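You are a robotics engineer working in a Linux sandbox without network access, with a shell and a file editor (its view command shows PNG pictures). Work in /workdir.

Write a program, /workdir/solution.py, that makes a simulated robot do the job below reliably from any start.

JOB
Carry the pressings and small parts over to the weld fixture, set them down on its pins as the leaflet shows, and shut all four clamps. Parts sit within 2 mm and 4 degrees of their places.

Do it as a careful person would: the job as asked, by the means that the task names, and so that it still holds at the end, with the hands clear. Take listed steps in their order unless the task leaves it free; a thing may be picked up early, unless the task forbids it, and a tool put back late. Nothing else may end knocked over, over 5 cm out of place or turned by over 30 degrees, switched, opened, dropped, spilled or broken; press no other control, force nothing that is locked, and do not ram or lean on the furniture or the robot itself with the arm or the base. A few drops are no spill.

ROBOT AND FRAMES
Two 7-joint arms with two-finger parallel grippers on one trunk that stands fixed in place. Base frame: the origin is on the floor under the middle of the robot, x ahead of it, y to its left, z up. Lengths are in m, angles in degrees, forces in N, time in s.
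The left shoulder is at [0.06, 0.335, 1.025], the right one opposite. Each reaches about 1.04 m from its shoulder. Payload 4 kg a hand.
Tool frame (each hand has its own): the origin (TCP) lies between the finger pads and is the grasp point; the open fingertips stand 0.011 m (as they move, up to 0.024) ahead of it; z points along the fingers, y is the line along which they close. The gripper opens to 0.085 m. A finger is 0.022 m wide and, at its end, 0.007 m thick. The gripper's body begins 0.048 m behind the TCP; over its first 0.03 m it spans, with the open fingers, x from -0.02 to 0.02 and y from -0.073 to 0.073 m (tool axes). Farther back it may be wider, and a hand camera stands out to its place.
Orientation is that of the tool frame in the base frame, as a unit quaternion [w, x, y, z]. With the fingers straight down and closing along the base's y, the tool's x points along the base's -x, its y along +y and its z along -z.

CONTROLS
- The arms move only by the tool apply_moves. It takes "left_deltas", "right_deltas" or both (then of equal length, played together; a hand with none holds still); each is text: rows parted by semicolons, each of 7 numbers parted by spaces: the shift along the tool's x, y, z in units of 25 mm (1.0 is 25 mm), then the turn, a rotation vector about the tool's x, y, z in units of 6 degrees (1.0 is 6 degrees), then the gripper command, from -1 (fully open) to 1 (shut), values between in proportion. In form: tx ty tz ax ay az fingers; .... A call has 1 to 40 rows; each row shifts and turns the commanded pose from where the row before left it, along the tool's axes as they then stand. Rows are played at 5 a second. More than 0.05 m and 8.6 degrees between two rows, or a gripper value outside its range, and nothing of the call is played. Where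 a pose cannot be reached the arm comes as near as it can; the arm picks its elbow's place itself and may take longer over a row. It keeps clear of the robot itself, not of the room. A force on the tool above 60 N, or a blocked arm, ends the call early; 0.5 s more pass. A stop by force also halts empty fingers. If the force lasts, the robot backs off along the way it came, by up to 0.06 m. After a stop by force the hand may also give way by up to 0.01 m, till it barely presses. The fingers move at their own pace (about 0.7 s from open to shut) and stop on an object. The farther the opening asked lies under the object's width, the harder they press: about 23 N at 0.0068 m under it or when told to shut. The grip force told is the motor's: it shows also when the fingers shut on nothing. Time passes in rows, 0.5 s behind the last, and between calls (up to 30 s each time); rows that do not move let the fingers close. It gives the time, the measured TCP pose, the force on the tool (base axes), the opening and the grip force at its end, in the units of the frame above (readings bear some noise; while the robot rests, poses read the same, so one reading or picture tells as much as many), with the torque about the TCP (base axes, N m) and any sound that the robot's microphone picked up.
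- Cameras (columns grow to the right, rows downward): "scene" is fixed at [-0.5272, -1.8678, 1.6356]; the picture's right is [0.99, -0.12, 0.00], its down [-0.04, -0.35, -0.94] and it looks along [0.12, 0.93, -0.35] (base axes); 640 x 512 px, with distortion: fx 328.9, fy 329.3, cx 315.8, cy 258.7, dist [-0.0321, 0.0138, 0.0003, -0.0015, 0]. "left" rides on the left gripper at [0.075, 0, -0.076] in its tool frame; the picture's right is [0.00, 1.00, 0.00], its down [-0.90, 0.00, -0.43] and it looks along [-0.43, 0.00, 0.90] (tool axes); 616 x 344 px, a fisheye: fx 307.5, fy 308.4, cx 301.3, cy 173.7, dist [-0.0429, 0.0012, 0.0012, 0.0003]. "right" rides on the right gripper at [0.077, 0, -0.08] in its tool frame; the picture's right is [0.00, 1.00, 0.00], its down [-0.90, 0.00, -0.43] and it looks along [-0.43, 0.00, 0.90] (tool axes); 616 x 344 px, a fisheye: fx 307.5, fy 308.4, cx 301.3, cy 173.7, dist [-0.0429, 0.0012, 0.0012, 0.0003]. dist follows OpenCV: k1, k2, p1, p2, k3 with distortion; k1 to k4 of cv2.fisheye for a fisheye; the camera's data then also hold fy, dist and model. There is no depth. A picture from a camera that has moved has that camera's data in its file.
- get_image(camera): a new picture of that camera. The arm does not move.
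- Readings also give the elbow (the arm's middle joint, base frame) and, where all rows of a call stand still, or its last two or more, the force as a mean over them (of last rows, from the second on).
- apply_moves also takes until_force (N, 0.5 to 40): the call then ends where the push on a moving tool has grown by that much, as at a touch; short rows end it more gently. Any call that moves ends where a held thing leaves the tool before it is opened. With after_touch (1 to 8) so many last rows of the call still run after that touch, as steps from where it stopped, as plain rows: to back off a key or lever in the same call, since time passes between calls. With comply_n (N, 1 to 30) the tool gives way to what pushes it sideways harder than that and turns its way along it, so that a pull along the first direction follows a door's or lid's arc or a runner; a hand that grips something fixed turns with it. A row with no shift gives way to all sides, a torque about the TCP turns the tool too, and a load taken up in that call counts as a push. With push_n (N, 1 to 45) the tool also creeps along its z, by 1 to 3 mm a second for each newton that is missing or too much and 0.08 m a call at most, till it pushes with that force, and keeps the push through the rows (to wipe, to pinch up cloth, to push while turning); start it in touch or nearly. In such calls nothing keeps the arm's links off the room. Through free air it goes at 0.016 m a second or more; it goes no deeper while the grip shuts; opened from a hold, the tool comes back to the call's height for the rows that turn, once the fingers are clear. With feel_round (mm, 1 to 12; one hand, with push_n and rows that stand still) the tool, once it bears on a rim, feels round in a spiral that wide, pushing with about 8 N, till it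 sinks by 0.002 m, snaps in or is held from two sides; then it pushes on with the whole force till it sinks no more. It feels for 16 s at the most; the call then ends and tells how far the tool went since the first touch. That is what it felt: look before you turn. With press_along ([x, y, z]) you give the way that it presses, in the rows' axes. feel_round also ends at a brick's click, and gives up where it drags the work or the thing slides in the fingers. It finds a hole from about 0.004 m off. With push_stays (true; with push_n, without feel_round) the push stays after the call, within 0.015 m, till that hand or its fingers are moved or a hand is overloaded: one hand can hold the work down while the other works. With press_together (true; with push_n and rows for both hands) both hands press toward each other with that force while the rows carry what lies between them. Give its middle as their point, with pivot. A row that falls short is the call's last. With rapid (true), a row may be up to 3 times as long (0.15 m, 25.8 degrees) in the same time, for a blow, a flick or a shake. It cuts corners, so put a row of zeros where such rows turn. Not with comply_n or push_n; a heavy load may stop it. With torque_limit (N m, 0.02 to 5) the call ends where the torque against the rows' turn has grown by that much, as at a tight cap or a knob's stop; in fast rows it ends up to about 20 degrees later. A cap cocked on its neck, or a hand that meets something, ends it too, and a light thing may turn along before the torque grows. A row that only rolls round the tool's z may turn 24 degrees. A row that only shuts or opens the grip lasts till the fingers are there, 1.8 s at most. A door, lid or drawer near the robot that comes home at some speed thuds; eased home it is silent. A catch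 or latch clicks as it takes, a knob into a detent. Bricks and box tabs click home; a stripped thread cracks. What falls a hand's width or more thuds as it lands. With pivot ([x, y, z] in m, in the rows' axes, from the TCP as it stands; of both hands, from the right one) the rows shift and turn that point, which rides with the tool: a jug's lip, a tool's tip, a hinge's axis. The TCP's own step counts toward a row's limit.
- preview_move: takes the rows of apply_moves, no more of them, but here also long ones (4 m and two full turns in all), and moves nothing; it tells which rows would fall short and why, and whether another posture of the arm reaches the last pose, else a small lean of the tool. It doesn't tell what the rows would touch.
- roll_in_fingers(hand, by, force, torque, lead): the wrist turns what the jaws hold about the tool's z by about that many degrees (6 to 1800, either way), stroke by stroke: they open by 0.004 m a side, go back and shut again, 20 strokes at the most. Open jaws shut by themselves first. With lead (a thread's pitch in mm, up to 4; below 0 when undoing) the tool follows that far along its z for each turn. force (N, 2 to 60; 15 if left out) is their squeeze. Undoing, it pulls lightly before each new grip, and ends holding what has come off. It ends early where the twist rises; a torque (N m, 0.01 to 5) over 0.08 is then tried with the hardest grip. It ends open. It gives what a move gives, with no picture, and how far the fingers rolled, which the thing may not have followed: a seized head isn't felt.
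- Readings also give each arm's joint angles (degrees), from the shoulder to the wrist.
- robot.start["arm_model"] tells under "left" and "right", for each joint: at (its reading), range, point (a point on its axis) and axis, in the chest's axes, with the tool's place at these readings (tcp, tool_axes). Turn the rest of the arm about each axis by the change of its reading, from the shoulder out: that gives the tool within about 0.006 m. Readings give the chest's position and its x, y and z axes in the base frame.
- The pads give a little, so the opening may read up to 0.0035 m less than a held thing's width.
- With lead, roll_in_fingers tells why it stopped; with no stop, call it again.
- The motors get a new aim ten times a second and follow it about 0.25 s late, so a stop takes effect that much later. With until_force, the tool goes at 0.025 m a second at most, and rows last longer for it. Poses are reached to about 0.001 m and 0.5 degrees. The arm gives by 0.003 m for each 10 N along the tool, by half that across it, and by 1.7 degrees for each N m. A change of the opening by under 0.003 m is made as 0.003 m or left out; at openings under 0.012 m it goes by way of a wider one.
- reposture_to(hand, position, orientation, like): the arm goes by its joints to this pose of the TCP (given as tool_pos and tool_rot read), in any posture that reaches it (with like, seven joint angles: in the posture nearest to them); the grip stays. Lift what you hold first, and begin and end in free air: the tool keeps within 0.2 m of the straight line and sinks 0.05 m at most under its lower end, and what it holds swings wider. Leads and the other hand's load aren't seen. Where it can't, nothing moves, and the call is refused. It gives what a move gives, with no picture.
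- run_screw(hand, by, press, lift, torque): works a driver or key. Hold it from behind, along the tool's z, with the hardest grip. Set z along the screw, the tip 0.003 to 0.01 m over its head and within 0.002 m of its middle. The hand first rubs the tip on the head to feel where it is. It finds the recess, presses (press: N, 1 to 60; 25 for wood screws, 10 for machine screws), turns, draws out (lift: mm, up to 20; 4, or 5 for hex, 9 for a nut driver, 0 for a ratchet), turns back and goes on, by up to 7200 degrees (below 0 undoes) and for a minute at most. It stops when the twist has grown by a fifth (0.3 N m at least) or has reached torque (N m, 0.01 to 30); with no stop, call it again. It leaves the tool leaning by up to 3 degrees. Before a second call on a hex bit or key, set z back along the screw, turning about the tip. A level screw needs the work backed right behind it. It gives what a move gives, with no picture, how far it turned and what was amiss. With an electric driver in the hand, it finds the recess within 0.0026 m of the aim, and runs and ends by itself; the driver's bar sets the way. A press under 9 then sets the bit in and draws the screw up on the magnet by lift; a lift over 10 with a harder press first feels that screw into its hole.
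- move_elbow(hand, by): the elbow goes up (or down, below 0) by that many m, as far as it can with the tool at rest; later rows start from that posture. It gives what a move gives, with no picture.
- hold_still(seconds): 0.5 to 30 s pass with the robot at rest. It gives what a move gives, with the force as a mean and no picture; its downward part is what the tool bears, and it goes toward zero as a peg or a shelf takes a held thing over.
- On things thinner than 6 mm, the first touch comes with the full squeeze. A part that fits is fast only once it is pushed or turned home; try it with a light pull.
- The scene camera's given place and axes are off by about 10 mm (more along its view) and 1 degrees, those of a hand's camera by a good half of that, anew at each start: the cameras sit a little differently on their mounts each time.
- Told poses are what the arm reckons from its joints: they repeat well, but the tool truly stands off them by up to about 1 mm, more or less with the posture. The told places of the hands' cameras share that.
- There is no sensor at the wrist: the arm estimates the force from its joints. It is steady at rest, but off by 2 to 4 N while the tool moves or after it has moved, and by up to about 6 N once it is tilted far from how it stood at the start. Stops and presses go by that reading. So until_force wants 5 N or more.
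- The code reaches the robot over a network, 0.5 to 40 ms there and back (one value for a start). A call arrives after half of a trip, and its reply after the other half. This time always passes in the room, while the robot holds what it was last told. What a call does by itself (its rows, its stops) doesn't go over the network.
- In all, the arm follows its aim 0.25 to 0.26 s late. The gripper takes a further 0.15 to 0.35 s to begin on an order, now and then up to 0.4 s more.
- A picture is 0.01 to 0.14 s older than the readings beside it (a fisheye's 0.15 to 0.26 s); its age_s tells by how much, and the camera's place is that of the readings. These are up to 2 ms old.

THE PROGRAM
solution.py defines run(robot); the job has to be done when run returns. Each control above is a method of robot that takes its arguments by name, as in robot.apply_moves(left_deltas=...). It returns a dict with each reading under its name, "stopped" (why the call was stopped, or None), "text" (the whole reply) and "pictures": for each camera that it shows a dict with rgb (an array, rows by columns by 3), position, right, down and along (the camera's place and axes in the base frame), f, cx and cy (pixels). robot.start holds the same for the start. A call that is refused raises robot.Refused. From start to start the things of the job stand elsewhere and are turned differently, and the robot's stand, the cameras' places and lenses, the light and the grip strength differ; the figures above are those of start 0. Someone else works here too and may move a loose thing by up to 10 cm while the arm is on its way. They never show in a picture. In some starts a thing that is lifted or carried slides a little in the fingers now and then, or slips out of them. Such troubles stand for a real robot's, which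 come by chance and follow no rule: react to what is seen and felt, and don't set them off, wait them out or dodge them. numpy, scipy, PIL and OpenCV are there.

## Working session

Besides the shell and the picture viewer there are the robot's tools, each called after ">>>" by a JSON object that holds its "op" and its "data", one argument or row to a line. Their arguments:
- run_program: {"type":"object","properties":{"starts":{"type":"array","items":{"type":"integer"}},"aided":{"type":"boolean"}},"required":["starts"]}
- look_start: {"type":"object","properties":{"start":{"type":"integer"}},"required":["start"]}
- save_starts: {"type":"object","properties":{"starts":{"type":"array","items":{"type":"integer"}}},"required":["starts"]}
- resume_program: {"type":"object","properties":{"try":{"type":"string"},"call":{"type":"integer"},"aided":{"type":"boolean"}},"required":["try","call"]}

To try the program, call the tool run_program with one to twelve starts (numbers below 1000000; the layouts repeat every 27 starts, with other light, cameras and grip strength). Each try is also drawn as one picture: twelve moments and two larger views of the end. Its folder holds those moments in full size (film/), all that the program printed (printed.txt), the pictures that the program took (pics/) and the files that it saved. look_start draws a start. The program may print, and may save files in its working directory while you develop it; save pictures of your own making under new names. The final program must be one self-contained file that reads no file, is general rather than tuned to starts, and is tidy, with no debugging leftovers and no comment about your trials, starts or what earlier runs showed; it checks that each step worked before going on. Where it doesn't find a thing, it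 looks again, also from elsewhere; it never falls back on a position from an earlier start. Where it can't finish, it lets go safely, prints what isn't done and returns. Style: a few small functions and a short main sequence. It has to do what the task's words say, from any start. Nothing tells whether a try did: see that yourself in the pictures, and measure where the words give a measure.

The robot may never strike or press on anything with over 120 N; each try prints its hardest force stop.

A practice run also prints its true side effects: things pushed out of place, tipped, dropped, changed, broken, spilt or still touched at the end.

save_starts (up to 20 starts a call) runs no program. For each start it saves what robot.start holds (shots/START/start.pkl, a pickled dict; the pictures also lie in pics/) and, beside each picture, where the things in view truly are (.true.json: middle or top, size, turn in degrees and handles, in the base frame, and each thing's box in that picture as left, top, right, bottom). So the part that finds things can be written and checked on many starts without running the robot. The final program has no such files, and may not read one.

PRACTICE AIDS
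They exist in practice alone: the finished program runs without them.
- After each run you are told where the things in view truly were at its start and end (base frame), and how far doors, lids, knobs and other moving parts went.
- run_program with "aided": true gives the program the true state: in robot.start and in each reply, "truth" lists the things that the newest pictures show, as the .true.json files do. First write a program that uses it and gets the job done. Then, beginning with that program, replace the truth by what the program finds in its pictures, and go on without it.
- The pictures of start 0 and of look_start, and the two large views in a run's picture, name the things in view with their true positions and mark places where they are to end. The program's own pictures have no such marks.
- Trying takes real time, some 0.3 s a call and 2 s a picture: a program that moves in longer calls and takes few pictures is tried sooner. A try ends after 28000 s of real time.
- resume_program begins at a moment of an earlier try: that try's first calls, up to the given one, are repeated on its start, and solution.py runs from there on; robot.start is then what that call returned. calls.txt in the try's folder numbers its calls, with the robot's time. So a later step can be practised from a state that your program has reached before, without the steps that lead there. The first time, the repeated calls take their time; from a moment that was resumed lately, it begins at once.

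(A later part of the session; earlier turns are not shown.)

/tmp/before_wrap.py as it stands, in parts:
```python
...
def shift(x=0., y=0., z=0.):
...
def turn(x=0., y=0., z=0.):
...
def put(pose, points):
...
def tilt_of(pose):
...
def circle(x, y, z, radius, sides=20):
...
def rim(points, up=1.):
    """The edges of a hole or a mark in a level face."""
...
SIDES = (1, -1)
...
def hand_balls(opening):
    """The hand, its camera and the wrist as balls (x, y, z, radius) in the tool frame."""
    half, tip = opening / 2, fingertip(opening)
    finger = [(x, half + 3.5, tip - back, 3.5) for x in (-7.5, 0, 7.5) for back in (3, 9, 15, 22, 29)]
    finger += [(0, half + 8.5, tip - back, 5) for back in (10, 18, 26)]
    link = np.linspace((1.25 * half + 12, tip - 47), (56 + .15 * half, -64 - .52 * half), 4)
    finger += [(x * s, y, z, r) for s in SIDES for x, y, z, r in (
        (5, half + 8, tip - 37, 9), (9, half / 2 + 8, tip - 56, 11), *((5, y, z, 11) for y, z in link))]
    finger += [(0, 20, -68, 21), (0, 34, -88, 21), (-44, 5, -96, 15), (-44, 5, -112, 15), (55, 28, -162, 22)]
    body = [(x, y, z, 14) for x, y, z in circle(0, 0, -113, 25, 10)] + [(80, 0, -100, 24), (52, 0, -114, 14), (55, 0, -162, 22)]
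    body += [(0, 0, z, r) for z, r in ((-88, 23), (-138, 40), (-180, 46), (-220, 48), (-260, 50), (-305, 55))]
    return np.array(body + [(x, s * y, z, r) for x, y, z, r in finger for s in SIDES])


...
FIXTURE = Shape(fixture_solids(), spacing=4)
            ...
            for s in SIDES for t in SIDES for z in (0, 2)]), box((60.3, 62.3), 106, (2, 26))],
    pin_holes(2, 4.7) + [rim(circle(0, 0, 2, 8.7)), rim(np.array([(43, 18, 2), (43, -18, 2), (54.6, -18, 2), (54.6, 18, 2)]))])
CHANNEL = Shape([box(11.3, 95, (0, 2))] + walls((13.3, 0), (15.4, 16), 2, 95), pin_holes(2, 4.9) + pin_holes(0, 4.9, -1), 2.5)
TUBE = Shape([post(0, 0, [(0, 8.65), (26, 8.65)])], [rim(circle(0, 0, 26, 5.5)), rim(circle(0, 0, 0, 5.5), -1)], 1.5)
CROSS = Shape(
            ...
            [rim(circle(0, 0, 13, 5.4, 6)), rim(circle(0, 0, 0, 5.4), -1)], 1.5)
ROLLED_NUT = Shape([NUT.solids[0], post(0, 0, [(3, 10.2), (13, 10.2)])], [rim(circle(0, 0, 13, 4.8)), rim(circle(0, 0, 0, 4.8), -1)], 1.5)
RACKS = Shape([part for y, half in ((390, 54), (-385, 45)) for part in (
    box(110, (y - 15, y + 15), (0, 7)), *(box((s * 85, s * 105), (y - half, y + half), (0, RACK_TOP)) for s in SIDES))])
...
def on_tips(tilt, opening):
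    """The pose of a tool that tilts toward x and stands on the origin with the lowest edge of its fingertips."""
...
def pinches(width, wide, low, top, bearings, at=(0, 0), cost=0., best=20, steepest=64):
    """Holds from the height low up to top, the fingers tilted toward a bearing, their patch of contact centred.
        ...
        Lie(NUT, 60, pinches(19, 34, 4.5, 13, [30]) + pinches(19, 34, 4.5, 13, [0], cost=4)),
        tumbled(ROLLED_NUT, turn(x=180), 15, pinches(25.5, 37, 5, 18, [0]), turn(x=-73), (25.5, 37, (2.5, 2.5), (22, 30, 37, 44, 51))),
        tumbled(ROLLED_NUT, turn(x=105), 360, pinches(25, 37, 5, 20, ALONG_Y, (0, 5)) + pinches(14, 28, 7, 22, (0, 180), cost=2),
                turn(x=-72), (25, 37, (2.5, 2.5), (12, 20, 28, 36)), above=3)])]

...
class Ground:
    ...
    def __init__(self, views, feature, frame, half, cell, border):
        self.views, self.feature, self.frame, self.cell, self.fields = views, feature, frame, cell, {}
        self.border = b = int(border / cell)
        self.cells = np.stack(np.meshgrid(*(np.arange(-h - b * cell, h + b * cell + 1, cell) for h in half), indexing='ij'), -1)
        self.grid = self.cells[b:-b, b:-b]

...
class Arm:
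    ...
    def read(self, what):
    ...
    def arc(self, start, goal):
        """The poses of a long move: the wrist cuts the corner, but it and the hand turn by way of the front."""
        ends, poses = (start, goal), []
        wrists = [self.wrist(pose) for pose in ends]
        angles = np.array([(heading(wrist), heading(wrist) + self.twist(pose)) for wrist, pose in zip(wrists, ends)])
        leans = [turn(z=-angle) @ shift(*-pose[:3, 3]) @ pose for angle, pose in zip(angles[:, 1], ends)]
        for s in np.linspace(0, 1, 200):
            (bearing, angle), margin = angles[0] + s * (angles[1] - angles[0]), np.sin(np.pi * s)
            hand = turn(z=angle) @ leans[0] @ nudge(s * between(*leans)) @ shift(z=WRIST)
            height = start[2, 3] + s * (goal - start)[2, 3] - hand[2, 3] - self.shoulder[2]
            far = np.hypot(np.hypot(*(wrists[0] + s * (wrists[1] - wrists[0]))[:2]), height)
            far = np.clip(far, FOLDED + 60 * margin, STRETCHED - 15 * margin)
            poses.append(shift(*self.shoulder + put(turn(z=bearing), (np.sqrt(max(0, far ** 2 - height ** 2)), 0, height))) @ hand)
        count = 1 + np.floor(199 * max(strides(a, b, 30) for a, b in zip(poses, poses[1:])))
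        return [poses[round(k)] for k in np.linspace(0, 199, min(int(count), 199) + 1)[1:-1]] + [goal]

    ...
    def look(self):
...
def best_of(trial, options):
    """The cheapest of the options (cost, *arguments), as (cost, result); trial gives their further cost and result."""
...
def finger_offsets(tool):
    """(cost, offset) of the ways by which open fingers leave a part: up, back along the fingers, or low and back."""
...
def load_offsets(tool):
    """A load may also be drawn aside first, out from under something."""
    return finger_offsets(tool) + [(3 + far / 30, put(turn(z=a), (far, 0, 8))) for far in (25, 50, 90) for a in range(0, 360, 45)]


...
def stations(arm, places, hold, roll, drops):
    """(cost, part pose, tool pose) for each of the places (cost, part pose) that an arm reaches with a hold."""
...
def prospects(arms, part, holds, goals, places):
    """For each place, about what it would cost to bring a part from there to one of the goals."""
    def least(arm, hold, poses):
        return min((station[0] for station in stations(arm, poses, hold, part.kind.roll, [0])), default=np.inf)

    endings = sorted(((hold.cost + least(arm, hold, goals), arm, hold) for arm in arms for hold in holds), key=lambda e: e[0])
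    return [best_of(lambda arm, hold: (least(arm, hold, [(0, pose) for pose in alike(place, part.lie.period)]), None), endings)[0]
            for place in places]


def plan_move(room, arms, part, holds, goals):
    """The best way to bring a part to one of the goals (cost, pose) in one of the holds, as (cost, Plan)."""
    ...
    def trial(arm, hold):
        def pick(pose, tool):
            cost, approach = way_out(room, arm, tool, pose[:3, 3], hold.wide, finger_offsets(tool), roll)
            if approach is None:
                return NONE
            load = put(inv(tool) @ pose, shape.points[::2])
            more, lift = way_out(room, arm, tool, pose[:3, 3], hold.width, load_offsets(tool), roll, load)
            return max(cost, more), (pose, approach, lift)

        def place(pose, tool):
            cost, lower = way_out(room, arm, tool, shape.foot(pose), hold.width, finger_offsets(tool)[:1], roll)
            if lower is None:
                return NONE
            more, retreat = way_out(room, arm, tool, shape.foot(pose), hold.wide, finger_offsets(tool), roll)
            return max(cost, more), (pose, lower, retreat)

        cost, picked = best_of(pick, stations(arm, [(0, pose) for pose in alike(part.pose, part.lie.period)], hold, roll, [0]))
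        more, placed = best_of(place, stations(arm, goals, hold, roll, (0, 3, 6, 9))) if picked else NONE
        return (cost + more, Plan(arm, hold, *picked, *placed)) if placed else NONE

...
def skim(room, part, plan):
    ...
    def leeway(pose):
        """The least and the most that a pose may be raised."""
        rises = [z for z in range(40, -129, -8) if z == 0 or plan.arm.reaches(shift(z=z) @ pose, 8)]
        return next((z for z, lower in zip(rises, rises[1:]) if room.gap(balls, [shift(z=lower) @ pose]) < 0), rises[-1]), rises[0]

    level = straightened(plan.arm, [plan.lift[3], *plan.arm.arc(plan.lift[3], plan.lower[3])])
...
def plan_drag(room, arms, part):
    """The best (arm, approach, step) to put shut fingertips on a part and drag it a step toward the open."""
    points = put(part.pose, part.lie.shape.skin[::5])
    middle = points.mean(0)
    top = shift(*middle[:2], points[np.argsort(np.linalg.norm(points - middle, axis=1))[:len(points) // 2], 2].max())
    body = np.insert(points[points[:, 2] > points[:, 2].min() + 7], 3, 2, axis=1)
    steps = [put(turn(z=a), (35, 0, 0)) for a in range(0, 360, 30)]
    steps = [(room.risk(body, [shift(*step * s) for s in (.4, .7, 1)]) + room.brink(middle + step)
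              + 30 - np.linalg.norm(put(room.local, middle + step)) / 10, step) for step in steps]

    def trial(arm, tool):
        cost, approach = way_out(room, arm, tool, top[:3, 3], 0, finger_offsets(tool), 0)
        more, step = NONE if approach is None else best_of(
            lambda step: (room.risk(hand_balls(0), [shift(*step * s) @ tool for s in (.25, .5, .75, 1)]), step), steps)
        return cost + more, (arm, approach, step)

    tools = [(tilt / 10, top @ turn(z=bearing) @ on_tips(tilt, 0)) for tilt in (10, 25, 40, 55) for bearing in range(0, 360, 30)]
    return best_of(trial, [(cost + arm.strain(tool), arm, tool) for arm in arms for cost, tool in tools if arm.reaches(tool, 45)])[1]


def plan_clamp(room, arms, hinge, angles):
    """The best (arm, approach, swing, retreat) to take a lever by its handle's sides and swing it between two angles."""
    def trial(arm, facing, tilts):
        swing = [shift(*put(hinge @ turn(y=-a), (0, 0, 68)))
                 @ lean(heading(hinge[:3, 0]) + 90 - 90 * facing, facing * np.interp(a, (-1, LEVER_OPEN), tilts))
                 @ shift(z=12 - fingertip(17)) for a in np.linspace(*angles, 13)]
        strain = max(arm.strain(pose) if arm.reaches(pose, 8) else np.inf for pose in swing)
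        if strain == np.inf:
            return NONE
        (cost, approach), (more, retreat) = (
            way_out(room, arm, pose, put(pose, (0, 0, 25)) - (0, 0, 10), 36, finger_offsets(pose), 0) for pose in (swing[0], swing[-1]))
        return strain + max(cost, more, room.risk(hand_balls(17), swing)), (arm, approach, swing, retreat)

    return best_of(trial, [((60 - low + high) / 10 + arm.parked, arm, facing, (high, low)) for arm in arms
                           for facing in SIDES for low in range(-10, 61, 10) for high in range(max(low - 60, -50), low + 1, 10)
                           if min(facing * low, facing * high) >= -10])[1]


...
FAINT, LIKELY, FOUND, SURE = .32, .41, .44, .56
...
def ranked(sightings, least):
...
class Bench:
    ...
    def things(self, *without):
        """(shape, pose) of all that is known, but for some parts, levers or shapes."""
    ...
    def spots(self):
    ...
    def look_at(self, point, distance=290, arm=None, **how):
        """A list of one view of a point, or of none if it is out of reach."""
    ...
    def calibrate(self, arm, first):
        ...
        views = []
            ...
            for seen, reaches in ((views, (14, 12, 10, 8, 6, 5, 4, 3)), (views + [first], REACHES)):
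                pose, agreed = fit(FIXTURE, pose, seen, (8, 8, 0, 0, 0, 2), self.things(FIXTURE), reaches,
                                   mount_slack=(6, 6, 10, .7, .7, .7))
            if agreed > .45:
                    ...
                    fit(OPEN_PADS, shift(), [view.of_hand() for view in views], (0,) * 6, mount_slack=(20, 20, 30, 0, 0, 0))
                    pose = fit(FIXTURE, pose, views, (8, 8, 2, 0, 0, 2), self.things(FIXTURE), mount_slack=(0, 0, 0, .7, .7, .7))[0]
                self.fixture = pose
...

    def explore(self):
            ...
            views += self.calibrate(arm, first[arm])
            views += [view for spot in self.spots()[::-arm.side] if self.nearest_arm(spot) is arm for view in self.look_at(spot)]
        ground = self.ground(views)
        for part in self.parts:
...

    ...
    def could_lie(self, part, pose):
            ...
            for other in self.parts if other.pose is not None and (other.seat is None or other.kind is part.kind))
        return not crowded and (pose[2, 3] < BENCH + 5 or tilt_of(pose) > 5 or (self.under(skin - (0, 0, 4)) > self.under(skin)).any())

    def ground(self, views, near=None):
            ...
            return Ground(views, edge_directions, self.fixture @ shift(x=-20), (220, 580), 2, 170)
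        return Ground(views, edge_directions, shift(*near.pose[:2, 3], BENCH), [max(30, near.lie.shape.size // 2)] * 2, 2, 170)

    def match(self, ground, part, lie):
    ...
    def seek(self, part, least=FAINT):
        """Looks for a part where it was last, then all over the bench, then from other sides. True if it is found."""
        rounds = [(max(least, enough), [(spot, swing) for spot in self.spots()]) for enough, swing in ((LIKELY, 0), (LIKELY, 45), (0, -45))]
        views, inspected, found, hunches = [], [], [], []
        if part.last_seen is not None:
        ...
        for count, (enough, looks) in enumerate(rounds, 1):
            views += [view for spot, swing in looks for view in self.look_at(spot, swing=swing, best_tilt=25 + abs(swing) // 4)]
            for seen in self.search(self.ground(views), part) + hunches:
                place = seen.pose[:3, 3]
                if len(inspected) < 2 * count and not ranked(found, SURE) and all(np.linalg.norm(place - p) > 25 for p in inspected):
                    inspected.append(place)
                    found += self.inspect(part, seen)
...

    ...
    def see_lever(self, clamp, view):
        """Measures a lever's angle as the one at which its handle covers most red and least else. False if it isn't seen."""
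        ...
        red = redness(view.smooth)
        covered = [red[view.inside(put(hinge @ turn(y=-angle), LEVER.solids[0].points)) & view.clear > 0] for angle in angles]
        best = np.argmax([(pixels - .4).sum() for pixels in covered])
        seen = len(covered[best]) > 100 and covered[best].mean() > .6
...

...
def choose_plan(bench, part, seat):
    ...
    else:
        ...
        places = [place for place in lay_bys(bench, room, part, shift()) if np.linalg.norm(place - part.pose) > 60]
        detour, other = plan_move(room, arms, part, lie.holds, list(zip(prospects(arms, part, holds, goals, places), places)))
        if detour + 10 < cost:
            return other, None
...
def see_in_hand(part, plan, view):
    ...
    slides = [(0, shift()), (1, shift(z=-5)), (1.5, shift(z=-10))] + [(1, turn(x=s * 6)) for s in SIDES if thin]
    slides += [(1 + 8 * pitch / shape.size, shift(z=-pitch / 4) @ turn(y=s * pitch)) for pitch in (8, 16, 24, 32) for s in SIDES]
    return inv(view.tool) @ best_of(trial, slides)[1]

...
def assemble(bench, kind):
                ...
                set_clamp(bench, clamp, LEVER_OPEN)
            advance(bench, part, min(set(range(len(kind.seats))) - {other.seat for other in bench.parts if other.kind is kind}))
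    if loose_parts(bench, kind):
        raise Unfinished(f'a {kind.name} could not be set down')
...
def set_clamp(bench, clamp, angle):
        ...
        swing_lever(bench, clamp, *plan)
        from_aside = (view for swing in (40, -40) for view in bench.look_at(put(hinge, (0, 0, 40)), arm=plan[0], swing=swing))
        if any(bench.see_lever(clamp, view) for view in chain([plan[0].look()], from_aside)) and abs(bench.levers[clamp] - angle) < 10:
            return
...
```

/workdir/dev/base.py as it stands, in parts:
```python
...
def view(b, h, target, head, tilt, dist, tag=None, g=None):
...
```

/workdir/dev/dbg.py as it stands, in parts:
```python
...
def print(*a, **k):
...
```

```bash
cd /workdir && python3 - <<'EOF'
import ast
def rep(f,a,b):
    s=open('src/'+f).read(); assert s.count(a)==1,(f,a,s.count(a)); open('src/'+f,'w').write(s.replace(a,b))
f='20_models.py'
rep(f,"[(80, 0, -100, 24), (52, 0, -114, 14), (55, 0, -162, 22)]","[\n        (80, 0, -100, 24), (52, 0, -114, 14), (55, 0, -162, 22)]")
rep(f,"[rim(circle(0, 0, 2, 8.7)), rim(np.array","[rim(circle(0, 0, 2, 8.7)),\n                         rim(np.array")
rep(f,"(15.4, 16), 2, 95), pin_holes","(15.4, 16), 2, 95),\n                pin_holes")
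rep(f,"(13, 10.2)])], [rim","(13, 10.2)])],\n                   [rim")
rep(f,"pinches(25.5, 37, 5, 18, [0]), turn(x=-73)","pinches(25.5, 37, 5, 18, [0]),\n                turn(x=-73)")
rep(f,"ALONG_Y, (0, 5)) + pinches(14,","ALONG_Y, (0, 5))\n                + pinches(14,")
rep('30_views.py',"self.cells = np.stack(np.meshgrid(","self.cells = np.stack(\n            np.meshgrid(")
rep('40_arms.py',"poses.append(shift(*self.shoulder + put(","poses.append(\n                shift(*self.shoulder + put(")
f='50_plans.py'
rep(f,"put(turn(z=a), (far, 0, 8))) for far","put(turn(z=a), (far, 0, 8)))\n                                   for far")
rep(f,"for hold in holds), key=lambda e: e[0])","for hold in holds),\n                     key=lambda e: e[0])")
rep(f,"part.lie.period)]), None), endings)[0]\n            for place in places]","part.lie.period)]), None),\n                    endings)[0] for place in places]")
rep(f,"cost, picked = best_of(pick, stations(","cost, picked = best_of(\n            pick, stations(")
rep(f,"@ pose]) < 0), rises[-1]), rises[0]","@ pose]) < 0),\n                    rises[-1]), rises[0]")
rep(f,"on_tips(tilt, 0)) for tilt in (10, 25, 40, 55)","on_tips(tilt, 0))\n             for tilt in (10, 25, 40, 55)")
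rep(f,"arm, tool) for arm in arms for cost, tool in tools","arm, tool)\n                           for arm in arms for cost, tool in tools")
rep(f,"finger_offsets(pose), 0) for pose in (swing[0]","finger_offsets(pose), 0)\n            for pose in (swing[0]")
rep(f,"(high, low)) for arm in arms\n                           for facing in SIDES for low in","(high, low)) for arm in arms for facing in SIDES\n                           for low in")
f='60_bench.py'
rep(f,"self.things(FIXTURE), mount_slack=(0, 0, 0, .7","self.things(FIXTURE),\n                               mount_slack=(0, 0, 0, .7")
rep(f,"is arm for view in self.look_at(spot)]","is arm\n                      for view in self.look_at(spot)]")
rep(f,"tilt_of(pose) > 5 or (self.under","tilt_of(pose) > 5\n                                or (self.under")
rep(f,"BENCH), [max(30, near","BENCH),\n                      [max(30, near")
rep(f,"self.spots()]) for enough, swing","self.spots()])\n                  for enough, swing")
rep(f,"views += [view for spot, swing in looks for view","views += [view for spot, swing in looks\n                      for view")
rep(f,"not ranked(found, SURE) and all(np.linalg.norm(place - p) > 25 for p in inspected):","not ranked(found, SURE) and all(\n                        np.linalg.norm(place - p) > 25 for p in inspected):")
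rep(f,"& view.clear > 0] for angle","& view.clear > 0]\n                   for angle")
f='70_job.py'
rep(f,"detour, other = plan_move(room, arms, part, lie.holds, list(","detour, other = plan_move(room, arms, part, lie.holds,\n                                  list(")
rep(f,"turn(y=s * pitch)) for pitch","turn(y=s * pitch))\n               for pitch")
rep(f,"min(set(range(len(kind.seats))) - {","min(set(range(len(kind.seats)))\n                                     - {")
rep(f,"(view for swing in (40, -40) for view","(view for swing in (40, -40)\n                      for view")
rep(f,"""        if any(bench.see_lever(clamp, view) for view in chain([plan[0].look()], from_aside)) and abs(bench.levers[clamp] - angle) < 10:""","""        if (any(bench.see_lever(clamp, view) for view in chain([plan[0].look()], from_aside))
                and abs(bench.levers[clamp] - angle) < 10):""")
EOF
dev/mk.sh; python3 -c "
import ast
print(ast.dump(ast.parse(open('/workdir/solution.py').read()))==ast.dump(ast.parse(open('/tmp/before_wrap.py').read())))"; awk 'length>125{print FNR": "length}' solution.py; wc -l solution.py; rm -rf /tmp/src_v8; cp -r src /tmp/src_v8; cp solution.py /tmp/final_v8.py
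```

```text
22:06:13
True
1001: 126
1587 solution.py
```

>>> {"op": "run_program", "data": {
  "starts": [237,238,239,240,241,242,243,244,245,246,247,248]
}}

```text
start 237: the program ran to its end; ended at 554 s after 309 calls; force stops 0; side effects: none; picture: runs/030_start237/film.png
truly, at the start (base frame, m): black floor pressing middle [0.715, 0.47, 0.777], turned 0.0 degrees; silver reinforcement channel middle [0.771, -0.182, 0.748], turned -167.0 degrees; black cross member middle [0.715, -0.305, 0.779], turned 0.0 degrees; gold crush tube middle [0.791, 0.298, 0.753], turned -156.0 degrees; silver seat bracket middle [0.512, 0.15, 0.751], turned 79.0 degrees; coppered weld nut middle [0.547, 0.0, 0.747], turned -135.0 degrees; gold crush tube middle [0.539, 0.075, 0.753], turned -108.0 degrees; silver seat bracket middle [0.534, -0.334, 0.751], turned 159.0 degrees; coppered weld nut middle [0.591, 0.138, 0.747], turned 47.0 degrees; left front clamp lever middle [0.6, 0.188, 0.805], turned to 95.0 degrees (shut 0.0, open 95.0); left end clamp lever middle [0.715, 0.283, 0.835], turned to 95.0 degrees (shut 0.0, open 95.0); right front clamp lever middle [0.6, -0.028, 0.805], turned to 95.0 degrees (shut 0.0, open 95.0); right end clamp lever middle [0.715, -0.123, 0.835], turned to 95.0 degrees (shut 0.0, open 95.0)
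truly, at the end (base frame, m): black floor pressing middle [0.721, 0.08, 0.795], turned -90.0 degrees; silver reinforcement channel middle [0.715, 0.08, 0.792], turned -90.0 degrees; black cross member middle [0.715, 0.08, 0.799], turned 90.0 degrees; silver seat bracket middle [0.716, 0.15, 0.806], turned 90.0 degrees; coppered weld nut middle [0.715, 0.009, 0.823], turned -151.0 degrees; silver seat bracket middle [0.715, 0.01, 0.806], turned 90.0 degrees; coppered weld nut middle [0.715, 0.15, 0.823], turned 35.0 degrees
truly, parts that move: left front clamp lever turns from 0 (shut) to 95 (open) degrees: 95 at the start, -0 to 95 on the way, 0 at the end; left end clamp lever turns from 0 (shut) to 95 (open) degrees: 95 at the start, -0 to 95 on the way, 0 at the end; right front clamp lever turns from 0 (shut) to 95 (open) degrees: 95 at the start, -0 to 95 on the way, 0 at the end; right end clamp lever turns from 0 (shut) to 95 (open) degrees: 95 at the start, -0 to 95 on the way, -0 at the end

start 238: the program ran to its end; ended at 552 s after 326 calls; force stops 0; side effects: none; picture: runs/030_start238/film.png
truly, at the start (base frame, m): black floor pressing middle [0.732, -0.279, 0.777], turned -45.0 degrees; silver reinforcement channel middle [0.156, -0.589, 0.748], turned 46.0 degrees; black cross member middle [0.184, -0.827, 0.779], turned -45.0 degrees; gold crush tube middle [0.633, -0.326, 0.753], turned 14.0 degrees; silver seat bracket middle [0.682, -0.409, 0.751], turned -93.0 degrees; coppered weld nut middle [0.296, -0.493, 0.747], turned 110.0 degrees; gold crush tube middle [0.514, -0.259, 0.753], turned 135.0 degrees; silver seat bracket middle [0.227, -0.722, 0.751], turned -38.0 degrees; coppered weld nut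 middle [0.348, -0.807, 0.747], turned 98.0 degrees; right front clamp lever middle [0.299, -0.55, 0.805], turned to 95.0 degrees (shut 0.0, open 95.0); left front clamp lever middle [0.451, -0.398, 0.805], turned to 95.0 degrees (shut 0.0, open 95.0); right end clamp lever middle [0.313, -0.698, 0.835], turned to 95.0 degrees (shut 0.0, open 95.0); left end clamp lever middle [0.599, -0.412, 0.835], turned to 95.0 degrees (shut 0.0, open 95.0)
truly, at the end (base frame, m): black floor pressing middle [0.46, -0.56, 0.795], turned -135.0 degrees; silver reinforcement channel middle [0.456, -0.555, 0.792], turned -135.0 degrees; black cross member middle [0.456, -0.555, 0.799], turned 45.0 degrees; gold crush tube middle [0.506, -0.505, 0.799], turned -15.0 degrees; silver seat bracket middle [0.506, -0.506, 0.806], turned -135.0 degrees; coppered weld nut middle [0.506, -0.505, 0.823], turned -135.0 degrees; gold crush tube middle [0.407, -0.604, 0.799], turned 88.0 degrees; silver seat bracket middle [0.407, -0.604, 0.806], turned 45.0 degrees; coppered weld nut middle [0.407, -0.604, 0.823], turned 165.0 degrees; right front clamp lever middle [0.33, -0.581, 0.835], turned to -0.0 degrees (shut 0.0, open 95.0); right end clamp lever middle [0.344, -0.667, 0.862], turned to 0.0 degrees (shut 0.0, open 95.0); left front clamp lever middle [0.482, -0.429, 0.835], turned to -0.0 degrees (shut 0.0, open 95.0); left end clamp lever middle [0.568, -0.443, 0.862], turned to 0.0 degrees (shut 0.0, open 95.0)
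truly, parts that move: right front clamp lever turns from 0 (shut) to 95 (open) degrees: 95 at the start, -0 to 95 on the way, -0 at the end; left front clamp lever turns from 0 (shut) to 95 (open) degrees: 95 at the start, -0 to 95 on the way, -0 at the end; right end clamp lever turns from 0 (shut) to 95 (open) degrees: 95 at the start, -0 to 95 on the way, 0 at the end; left end clamp lever turns from 0 (shut) to 95 (open) degrees: 95 at the start, -0 to 95 on the way, 0 at the end

start 239: the program ran to its end; ended at 1446 s after 837 calls; force stops 0; side effects: wf tube0 on the floor; picture: runs/030_start239/film.png
truly, at the start (base frame, m): black floor pressing middle [0.712, 0.283, 0.777], turned -22.0 degrees; silver reinforcement channel middle [0.538, -0.541, 0.748], turned 81.0 degrees; black cross member middle [0.715, -0.505, 0.779], turned 0.0 degrees; gold crush tube middle [0.508, -0.23, 0.753], turned -1.0 degrees; silver seat bracket middle [0.748, 0.18, 0.751], turned 148.0 degrees; coppered weld nut middle [0.61, 0.142, 0.747], turned 9.0 degrees; gold crush tube middle [0.665, 0.114, 0.753], turned -128.0 degrees; silver seat bracket middle [0.834, -0.399, 0.751], turned -118.0 degrees; coppered weld nut middle [0.583, -0.255, 0.747], turned 125.0 degrees; right front clamp lever middle [0.6, -0.228, 0.805], turned to 95.0 degrees (shut 0.0, open 95.0); left front clamp lever middle [0.6, -0.012, 0.805], turned to 95.0 degrees (shut 0.0, open 95.0); left end clamp lever middle [0.715, 0.083, 0.835], turned to 95.0 degrees (shut 0.0, open 95.0); right end clamp lever middle [0.715, -0.323, 0.835], turned to 95.0 degrees (shut 0.0, open 95.0)
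truly, at the end (base frame, m): black floor pressing middle [0.721, -0.12, 0.795], turned -90.0 degrees; silver reinforcement channel middle [0.714, -0.14, 0.828], turned 90.0 degrees; black cross member middle [0.715, -0.505, 0.779], turned 0.0 degrees; silver seat bracket middle [0.748, 0.18, 0.751], turned 148.0 degrees; coppered weld nut middle [0.61, 0.142, 0.747], turned 9.0 degrees; gold crush tube middle [0.715, -0.05, 0.8], turned -164.0 degrees; silver seat bracket middle [0.834, -0.399, 0.751], turned -118.0 degrees; coppered weld nut middle [0.583, -0.255, 0.747], turned 125.0 degrees
truly, parts that move: right front clamp lever turns from 0 (shut) to 95 (open) degrees: 95 at the start, 95 to 95 on the way, 95 at the end; left front clamp lever turns from 0 (shut) to 95 (open) degrees: 95 at the start, 95 to 95 on the way, 95 at the end; left end clamp lever turns from 0 (shut) to 95 (open) degrees: 95 at the start, 95 to 95 on the way, 95 at the end; right end clamp lever turns from 0 (shut) to 95 (open) degrees: 95 at the start, 95 to 95 on the way, 95 at the end
Stopped (a crush tube was not found). Not done: crush tube, cross member, seat bracket, seat bracket, weld nut, weld nut, left front clamp, right front clamp, left end clamp, right end clamp.

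start 240: the program ran to its end; ended at 523 s after 303 calls; force stops 0; side effects: none; picture: runs/030_start240/film.png
truly, at the start (base frame, m): black floor pressing middle [0.715, 0.32, 0.777], turned 0.0 degrees; silver reinforcement channel middle [0.521, -0.343, 0.748], turned -83.0 degrees; black cross member middle [0.715, -0.455, 0.779], turned 0.0 degrees; gold crush tube middle [0.505, 0.089, 0.753], turned 156.0 degrees; silver seat bracket middle [0.582, 0.187, 0.751], turned -179.0 degrees; coppered weld nut middle [0.546, -0.031, 0.747], turned 10.0 degrees; gold crush tube middle [0.717, 0.195, 0.753], turned -158.0 degrees; silver seat bracket middle [0.773, -0.314, 0.751], turned -36.0 degrees; coppered weld nut middle [0.53, -0.094, 0.747], turned -89.0 degrees; right front clamp lever middle [0.6, -0.178, 0.805], turned to 95.0 degrees (shut 0.0, open 95.0); left front clamp lever middle [0.6, 0.038, 0.805], turned to 95.0 degrees (shut 0.0, open 95.0); right end clamp lever middle [0.715, -0.273, 0.835], turned to 95.0 degrees (shut 0.0, open 95.0); left end clamp lever middle [0.715, 0.133, 0.835], turned to 95.0 degrees (shut 0.0, open 95.0)
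truly, at the end (base frame, m): black floor pressing middle [0.721, -0.07, 0.795], turned -90.0 degrees; silver reinforcement channel middle [0.715, -0.071, 0.792], turned -90.0 degrees; black cross member middle [0.715, -0.07, 0.799], turned 90.0 degrees; silver seat bracket middle [0.715, 0.0, 0.806], turned -90.0 degrees; coppered weld nut middle [0.715, 0.0, 0.823], turned 30.0 degrees; silver seat bracket middle [0.715, -0.141, 0.806], turned 91.0 degrees; coppered weld nut middle [0.715, -0.14, 0.823], turned -89.0 degrees
truly, parts that move: right front clamp lever turns from 0 (shut) to 95 (open) degrees: 95 at the start, -0 to 95 on the way, 0 at the end; left front clamp lever turns from 0 (shut) to 95 (open) degrees: 95 at the start, -0 to 95 on the way, 0.1 at the end; right end clamp lever turns from 0 (shut) to 95 (open) degrees: 95 at the start, -0 to 95 on the way, 0 at the end; left end clamp lever turns from 0 (shut) to 95 (open) degrees: 95 at the start, -0 to 95 on the way, -0 at the end

start 241: the program ran to its end; ended at 765 s after 441 calls; force stops 0; side effects: none; picture: runs/030_start241/film.png
truly, at the start (base frame, m): black floor pressing middle [0.715, 0.37, 0.777], turned 0.0 degrees; silver reinforcement channel middle [0.526, -0.317, 0.748], turned -100.0 degrees; black cross member middle [0.715, -0.405, 0.779], turned 0.0 degrees; gold crush tube middle [0.847, 0.475, 0.753], turned 72.0 degrees; silver seat bracket middle [0.63, 0.232, 0.751], turned -115.0 degrees; coppered weld nut middle [0.573, 0.149, 0.747], turned -22.0 degrees; gold crush tube middle [0.568, 0.042, 0.753], turned -1.0 degrees; silver seat bracket middle [0.658, -0.281, 0.751], turned -103.0 degrees; coppered weld nut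 middle [0.521, -0.093, 0.747], turned 17.0 degrees; right front clamp lever middle [0.6, -0.128, 0.805], turned to 95.0 degrees (shut 0.0, open 95.0); left front clamp lever middle [0.6, 0.088, 0.805], turned to 95.0 degrees (shut 0.0, open 95.0); left end clamp lever middle [0.715, 0.183, 0.835], turned to 95.0 degrees (shut 0.0, open 95.0); right end clamp lever middle [0.715, -0.223, 0.835], turned to 95.0 degrees (shut 0.0, open 95.0)
truly, at the end (base frame, m): black floor pressing middle [0.721, -0.02, 0.795], turned -90.0 degrees; silver reinforcement channel middle [0.715, -0.02, 0.792], turned -90.0 degrees; black cross member middle [0.715, -0.02, 0.799], turned 90.0 degrees; silver seat bracket middle [0.715, 0.05, 0.806], turned -90.0 degrees; coppered weld nut middle [0.715, 0.05, 0.823], turned -30.0 degrees; silver seat bracket middle [0.715, -0.089, 0.806], turned -90.0 degrees; coppered weld nut middle [0.715, -0.09, 0.823], turned 30.0 degrees
truly, parts that move: right front clamp lever turns from 0 (shut) to 95 (open) degrees: 95 at the start, -0 to 95 on the way, -0 at the end; left front clamp lever turns from 0 (shut) to 95 (open) degrees: 95 at the start, -0 to 95 on the way, -0 at the end; left end clamp lever turns from 0 (shut) to 95 (open) degrees: 95 at the start, -0 to 95 on the way, 0 at the end; right end clamp lever turns from 0 (shut) to 95 (open) degrees: 95 at the start, -0 to 95 on the way, -0 at the end

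start 242: the program ran to its end; ended at 549 s after 315 calls; force stops 0; side effects: none; picture: runs/030_start242/film.png
truly, at the start (base frame, m): black floor pressing middle [0.715, 0.47, 0.777], turned 0.0 degrees; silver reinforcement channel middle [0.551, -0.217, 0.748], turned -88.0 degrees; black cross member middle [0.715, -0.305, 0.779], turned 0.0 degrees; gold crush tube middle [0.758, 0.31, 0.753], turned -89.0 degrees; silver seat bracket middle [0.532, -0.01, 0.751], turned 138.0 degrees; coppered weld nut middle [0.777, 0.59, 0.747], turned -34.0 degrees; gold crush tube middle [0.574, 0.143, 0.753], turned 135.0 degrees; silver seat bracket middle [0.636, -0.19, 0.751], turned 106.0 degrees; coppered weld nut middle [0.787, -0.166, 0.747], turned -151.0 degrees; right end clamp lever middle [0.715, -0.123, 0.835], turned to 95.0 degrees (shut 0.0, open 95.0); right front clamp lever middle [0.6, -0.028, 0.805], turned to 95.0 degrees (shut 0.0, open 95.0); left front clamp lever middle [0.6, 0.188, 0.805], turned to 95.0 degrees (shut 0.0, open 95.0); left end clamp lever middle [0.715, 0.283, 0.835], turned to 95.0 degrees (shut 0.0, open 95.0)
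truly, at the end (base frame, m): black floor pressing middle [0.721, 0.079, 0.795], turned -90.0 degrees; silver reinforcement channel middle [0.715, 0.079, 0.792], turned -90.0 degrees; black cross member middle [0.715, 0.08, 0.799], turned 90.0 degrees; silver seat bracket middle [0.715, 0.15, 0.806], turned 91.0 degrees; coppered weld nut middle [0.715, 0.15, 0.823], turned -89.0 degrees; silver seat bracket middle [0.715, 0.01, 0.806], turned 90.0 degrees; coppered weld nut middle [0.715, 0.01, 0.823], turned -150.0 degrees
truly, parts that move: right end clamp lever turns from 0 (shut) to 95 (open) degrees: 95 at the start, -0 to 95 on the way, -0 at the end; right front clamp lever turns from 0 (shut) to 95 (open) degrees: 95 at the start, -0 to 95 on the way, 0 at the end; left front clamp lever turns from 0 (shut) to 95 (open) degrees: 95 at the start, -0 to 95 on the way, -0 at the end; left end clamp lever turns from 0 (shut) to 95 (open) degrees: 95 at the start, -0 to 95 on the way, 0 at the end

start 243: the program ran to its end; ended at 710 s after 387 calls; force stops 0; side effects: none; picture: runs/030_start243/film.png
truly, at the start (base frame, m): black floor pressing middle [0.715, 0.32, 0.777], turned 0.0 degrees; silver reinforcement channel middle [0.553, -0.522, 0.748], turned 80.0 degrees; black cross member middle [0.715, -0.455, 0.779], turned 0.0 degrees; gold crush tube middle [0.547, 0.059, 0.753], turned -42.0 degrees; silver seat bracket middle [0.547, -0.16, 0.751], turned -160.0 degrees; coppered weld nut middle [0.761, 0.228, 0.747], turned -34.0 degrees; gold crush tube middle [0.574, 0.225, 0.753], turned -116.0 degrees; silver seat bracket middle [0.812, -0.346, 0.751], turned -11.0 degrees; coppered weld nut middle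 [0.526, -0.298, 0.747], turned 109.0 degrees; left front clamp lever middle [0.6, 0.038, 0.805], turned to 95.0 degrees (shut 0.0, open 95.0); right front clamp lever middle [0.6, -0.178, 0.805], turned to 95.0 degrees (shut 0.0, open 95.0); left end clamp lever middle [0.715, 0.133, 0.835], turned to 95.0 degrees (shut 0.0, open 95.0); right end clamp lever middle [0.715, -0.273, 0.835], turned to 95.0 degrees (shut 0.0, open 95.0)
truly, at the end (base frame, m): black floor pressing middle [0.721, -0.07, 0.795], turned -90.0 degrees; silver reinforcement channel middle [0.715, -0.07, 0.792], turned -90.0 degrees; black cross member middle [0.715, -0.07, 0.799], turned 90.0 degrees; silver seat bracket middle [0.716, 0.0, 0.806], turned -89.0 degrees; coppered weld nut middle [0.715, 0.0, 0.823], turned -89.0 degrees; silver seat bracket middle [0.715, -0.14, 0.806], turned 91.0 degrees; coppered weld nut middle [0.715, -0.14, 0.823], turned 150.0 degrees
truly, parts that move: left front clamp lever turns from 0 (shut) to 95 (open) degrees: 95 at the start, -0 to 95 on the way, 0 at the end; right front clamp lever turns from 0 (shut) to 95 (open) degrees: 95 at the start, -0 to 95 on the way, -0 at the end; left end clamp lever turns from 0 (shut) to 95 (open) degrees: 95 at the start, -0 to 95 on the way, -0 at the end; right end clamp lever turns from 0 (shut) to 95 (open) degrees: 95 at the start, -0 to 95 on the way, 0 at the end

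start 244: the program ran to its end; ended at 635 s after 328 calls; force stops 0; side effects: none; picture: runs/030_start244/film.png
truly, at the start (base frame, m): black floor pressing middle [0.715, 0.42, 0.777], turned 0.0 degrees; silver reinforcement channel middle [0.749, -0.452, 0.748], turned 152.0 degrees; black cross member middle [0.715, -0.355, 0.779], turned 0.0 degrees; gold crush tube middle [0.529, 0.136, 0.753], turned 88.0 degrees; silver seat bracket middle [0.675, 0.523, 0.751], turned 67.0 degrees; coppered weld nut middle [0.57, -0.06, 0.747], turned 140.0 degrees; gold crush tube middle [0.739, 0.26, 0.753], turned 89.0 degrees; silver seat bracket middle [0.812, -0.228, 0.751], turned 76.0 degrees; coppered weld nut middle [0.697, -0.3, 0.747], turned -21.0 degrees; left front clamp lever middle [0.6, 0.138, 0.805], turned to 95.0 degrees (shut 0.0, open 95.0); left end clamp lever middle [0.715, 0.233, 0.835], turned to 95.0 degrees (shut 0.0, open 95.0)
truly, at the end (base frame, m): black floor pressing middle [0.721, 0.03, 0.795], turned -90.0 degrees; silver reinforcement channel middle [0.715, 0.029, 0.792], turned -90.0 degrees; black cross member middle [0.715, 0.03, 0.799], turned 90.0 degrees; silver seat bracket middle [0.716, 0.099, 0.806], turned -91.0 degrees; coppered weld nut middle [0.715, 0.1, 0.823], turned -149.0 degrees; silver seat bracket middle [0.715, -0.04, 0.806], turned 90.0 degrees; coppered weld nut middle [0.715, -0.04, 0.823], turned 30.0 degrees
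truly, parts that move: left front clamp lever turns from 0 (shut) to 95 (open) degrees: 95 at the start, -0 to 95 on the way, -0 at the end; left end clamp lever turns from 0 (shut) to 95 (open) degrees: 95 at the start, -0 to 95 on the way, -0 at the end; right end clamp lever turns from 0 (shut) to 95 (open) degrees: 95 at the start, -0 to 95 on the way, -0 at the end; right front clamp lever turns from 0 (shut) to 95 (open) degrees: 95 at the start, -0 to 95 on the way, 0 at the end

start 245: the program ran to its end; ended at 755 s after 399 calls; force stops 0; side effects: none; picture: runs/030_start245/film.png
truly, at the start (base frame, m): black floor pressing middle [0.715, 0.37, 0.777], turned 0.0 degrees; silver reinforcement channel middle [0.541, -0.354, 0.748], turned -91.0 degrees; black cross member middle [0.715, -0.405, 0.779], turned 0.0 degrees; gold crush tube middle [0.6, 0.28, 0.753], turned -147.0 degrees; silver seat bracket middle [0.813, 0.482, 0.751], turned -105.0 degrees; coppered weld nut middle [0.524, 0.366, 0.747], turned 34.0 degrees; gold crush tube middle [0.547, 0.231, 0.753], turned 155.0 degrees; silver seat bracket middle [0.618, -0.273, 0.751], turned 170.0 degrees; coppered weld nut middle [0.54, -0.212, 0.747], turned 115.0 degrees; left front clamp lever middle [0.6, 0.088, 0.805], turned to 95.0 degrees (shut 0.0, open 95.0); left end clamp lever middle [0.715, 0.183, 0.835], turned to 95.0 degrees (shut 0.0, open 95.0); right front clamp lever middle [0.6, -0.128, 0.805], turned to 95.0 degrees (shut 0.0, open 95.0); right end clamp lever middle [0.715, -0.223, 0.835], turned to 95.0 degrees (shut 0.0, open 95.0)
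truly, at the end (base frame, m): black floor pressing middle [0.721, -0.021, 0.795], turned -90.0 degrees; silver reinforcement channel middle [0.715, -0.02, 0.792], turned -90.0 degrees; black cross member middle [0.715, -0.02, 0.799], turned 90.0 degrees; silver seat bracket middle [0.715, 0.05, 0.806], turned -90.0 degrees; coppered weld nut middle [0.715, 0.049, 0.823], turned -30.0 degrees; silver seat bracket middle [0.715, -0.09, 0.806], turned -90.0 degrees; coppered weld nut middle [0.715, -0.09, 0.823], turned 149.0 degrees
truly, parts that move: left front clamp lever turns from 0 (shut) to 95 (open) degrees: 95 at the start, -0 to 95 on the way, -0 at the end; left end clamp lever turns from 0 (shut) to 95 (open) degrees: 95 at the start, -0 to 95 on the way, -0 at the end; right front clamp lever turns from 0 (shut) to 95 (open) degrees: 95 at the start, -0 to 95 on the way, 0 at the end; right end clamp lever turns from 0 (shut) to 95 (open) degrees: 95 at the start, -0 to 95 on the way, -0 at the end

start 246: the program ran to its end; ended at 923 s after 488 calls; force stops 0; side effects: wf nut1 on the floor; picture: runs/030_start246/film.png
truly, at the start (base frame, m): black floor pressing middle [0.767, -0.244, 0.777], turned -45.0 degrees; silver reinforcement channel middle [0.052, -0.727, 0.748], turned -133.0 degrees; black cross member middle [0.219, -0.792, 0.779], turned -45.0 degrees; gold crush tube middle [0.579, -0.22, 0.753], turned 89.0 degrees; silver seat bracket middle [0.693, -0.355, 0.751], turned 66.0 degrees; coppered weld nut middle [0.595, -0.138, 0.747], turned 151.0 degrees; gold crush tube middle [0.406, -0.344, 0.753], turned -34.0 degrees; silver seat bracket middle [0.213, -0.636, 0.751], turned 124.0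 degrees; coppered weld nut middle [0.449, -0.331, 0.747], turned -126.0 degrees; right front clamp lever middle [0.334, -0.515, 0.805], turned to 95.0 degrees (shut 0.0, open 95.0); right end clamp lever middle [0.348, -0.663, 0.835], turned to 95.0 degrees (shut 0.0, open 95.0); left front clamp lever middle [0.487, -0.362, 0.805], turned to 95.0 degrees (shut 0.0, open 95.0); left end clamp lever middle [0.635, -0.376, 0.835], turned to 95.0 degrees (shut 0.0, open 95.0)
truly, at the end (base frame, m): black floor pressing middle [0.495, -0.524, 0.795], turned -135.0 degrees; silver reinforcement channel middle [0.492, -0.52, 0.792], turned 45.0 degrees; black cross member middle [0.491, -0.519, 0.799], turned 45.0 degrees; gold crush tube middle [0.541, -0.47, 0.799], turned 27.0 degrees; silver seat bracket middle [0.541, -0.471, 0.806], turned 45.0 degrees; coppered weld nut middle [0.541, -0.47, 0.823], turned 105.0 degrees; gold crush tube middle [0.442, -0.569, 0.799], turned -122.0 degrees; silver seat bracket middle [0.441, -0.569, 0.806], turned -135.0 degrees; coppered weld nut middle [0.349, -0.311, 0.011], turned -133.0 degrees; right front clamp lever middle [0.334, -0.515, 0.805], turned to 95.0 degrees (shut 0.0, open 95.0); right end clamp lever middle [0.348, -0.663, 0.835], turned to 95.0 degrees (shut 0.0, open 95.0); left front clamp lever middle [0.487, -0.362, 0.805], turned to 95.0 degrees (shut 0.0, open 95.0)
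truly, parts that move: right front clamp lever turns from 0 (shut) to 95 (open) degrees: 95 at the start, 95 to 95 on the way, 95 at the end; right end clamp lever turns from 0 (shut) to 95 (open) degrees: 95 at the start, 95 to 95 on the way, 95 at the end; left front clamp lever turns from 0 (shut) to 95 (open) degrees: 95 at the start, 95 to 95 on the way, 95 at the end; left end clamp lever turns from 0 (shut) to 95 (open) degrees: 95 at the start, 95 to 95 on the way, 95 at the end
Stopped (a weld nut was not found). Not done: weld nut, left front clamp, right front clamp, left end clamp, right end clamp.

start 247: the program ran to its end; ended at 604 s after 350 calls; force stops 0; side effects: none; picture: runs/030_start247/film.png
truly, at the start (base frame, m): black floor pressing middle [0.715, 0.37, 0.777], turned 0.0 degrees; silver reinforcement channel middle [0.526, -0.388, 0.748], turned -92.0 degrees; black cross member middle [0.715, -0.405, 0.779], turned 0.0 degrees; gold crush tube middle [0.547, -0.025, 0.753], turned -32.0 degrees; silver seat bracket middle [0.693, 0.256, 0.751], turned -130.0 degrees; coppered weld nut middle [0.531, 0.14, 0.747], turned -57.0 degrees; gold crush tube middle [0.796, 0.228, 0.753], turned -129.0 degrees; silver seat bracket middle [0.874, -0.279, 0.751], turned -126.0 degrees; coppered weld nut middle [0.554, -0.217, 0.747], turned 135.0 degrees; right front clamp lever middle [0.6, -0.128, 0.805], turned to 95.0 degrees (shut 0.0, open 95.0); right end clamp lever middle [0.715, -0.223, 0.835], turned to 95.0 degrees (shut 0.0, open 95.0); left front clamp lever middle [0.6, 0.088, 0.805], turned to 95.0 degrees (shut 0.0, open 95.0); left end clamp lever middle [0.715, 0.183, 0.835], turned to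 95.0 degrees (shut 0.0, open 95.0)
truly, at the end (base frame, m): black floor pressing middle [0.721, -0.021, 0.795], turned -90.0 degrees; silver reinforcement channel middle [0.715, -0.021, 0.792], turned -90.0 degrees; black cross member middle [0.715, -0.02, 0.799], turned 90.0 degrees; silver seat bracket middle [0.715, 0.05, 0.806], turned -90.0 degrees; coppered weld nut middle [0.715, 0.05, 0.823], turned -30.0 degrees; silver seat bracket middle [0.715, -0.091, 0.806], turned -90.0 degrees; coppered weld nut middle [0.715, -0.09, 0.823], turned 150.0 degrees
truly, parts that move: right front clamp lever turns from 0 (shut) to 95 (open) degrees: 95 at the start, -0 to 95 on the way, 0 at the end; right end clamp lever turns from 0 (shut) to 95 (open) degrees: 95 at the start, -0 to 95 on the way, 0 at the end; left front clamp lever turns from 0 (shut) to 95 (open) degrees: 95 at the start, -0 to 95 on the way, 0 at the end; left end clamp lever turns from 0 (shut) to 95 (open) degrees: 95 at the start, -0 to 95 on the way, 0 at the end

start 248: the program ran to its end; ended at 634 s after 350 calls; force stops 0; side effects: none; picture: runs/030_start248/film.png
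truly, at the start (base frame, m): black floor pressing middle [0.715, 0.37, 0.777], turned 0.0 degrees; silver reinforcement channel middle [0.55, -0.367, 0.748], turned -91.0 degrees; black cross member middle [0.715, -0.405, 0.779], turned 0.0 degrees; gold crush tube middle [0.578, -0.115, 0.753], turned 15.0 degrees; silver seat bracket middle [0.566, 0.225, 0.751], turned 164.0 degrees; coppered weld nut middle [0.539, 0.023, 0.747], turned 142.0 degrees; gold crush tube middle [0.513, 0.297, 0.753], turned 21.0 degrees; silver seat bracket middle [0.741, -0.304, 0.751], turned -150.0 degrees; coppered weld nut middle [0.63, -0.254, 0.747], turned 149.0 degrees; right front clamp lever middle [0.6, -0.128, 0.805], turned to 95.0 degrees (shut 0.0, open 95.0); left front clamp lever middle [0.6, 0.088, 0.805], turned to 95.0 degrees (shut 0.0, open 95.0); left end clamp lever middle [0.715, 0.183, 0.835], turned to 95.0 degrees (shut 0.0, open 95.0); right end clamp lever middle [0.715, -0.223, 0.835], turned to 95.0 degrees (shut 0.0, open 95.0)
truly, at the end (base frame, m): black floor pressing middle [0.721, -0.02, 0.795], turned -90.0 degrees; silver reinforcement channel middle [0.715, -0.02, 0.792], turned -90.0 degrees; black cross member middle [0.715, -0.02, 0.799], turned 90.0 degrees; silver seat bracket middle [0.715, 0.049, 0.806], turned 89.0 degrees; coppered weld nut middle [0.715, 0.05, 0.823], turned 149.0 degrees; silver seat bracket middle [0.715, -0.091, 0.806], turned -90.0 degrees; coppered weld nut middle [0.715, -0.09, 0.823], turned 150.0 degrees
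truly, parts that move: right front clamp lever turns from 0 (shut) to 95 (open) degrees: 95 at the start, -0 to 95 on the way, 0 at the end; left front clamp lever turns from 0 (shut) to 95 (open) degrees: 95 at the start, -0 to 95 on the way, 0 at the end; left end clamp lever turns from 0 (shut) to 95 (open) degrees: 95 at the start, -0 to 95 on the way, -0 at the end; right end clamp lever turns from 0 (shut) to 95 (open) degrees: 95 at the start, -0 to 95 on the way, -0 at the end
```

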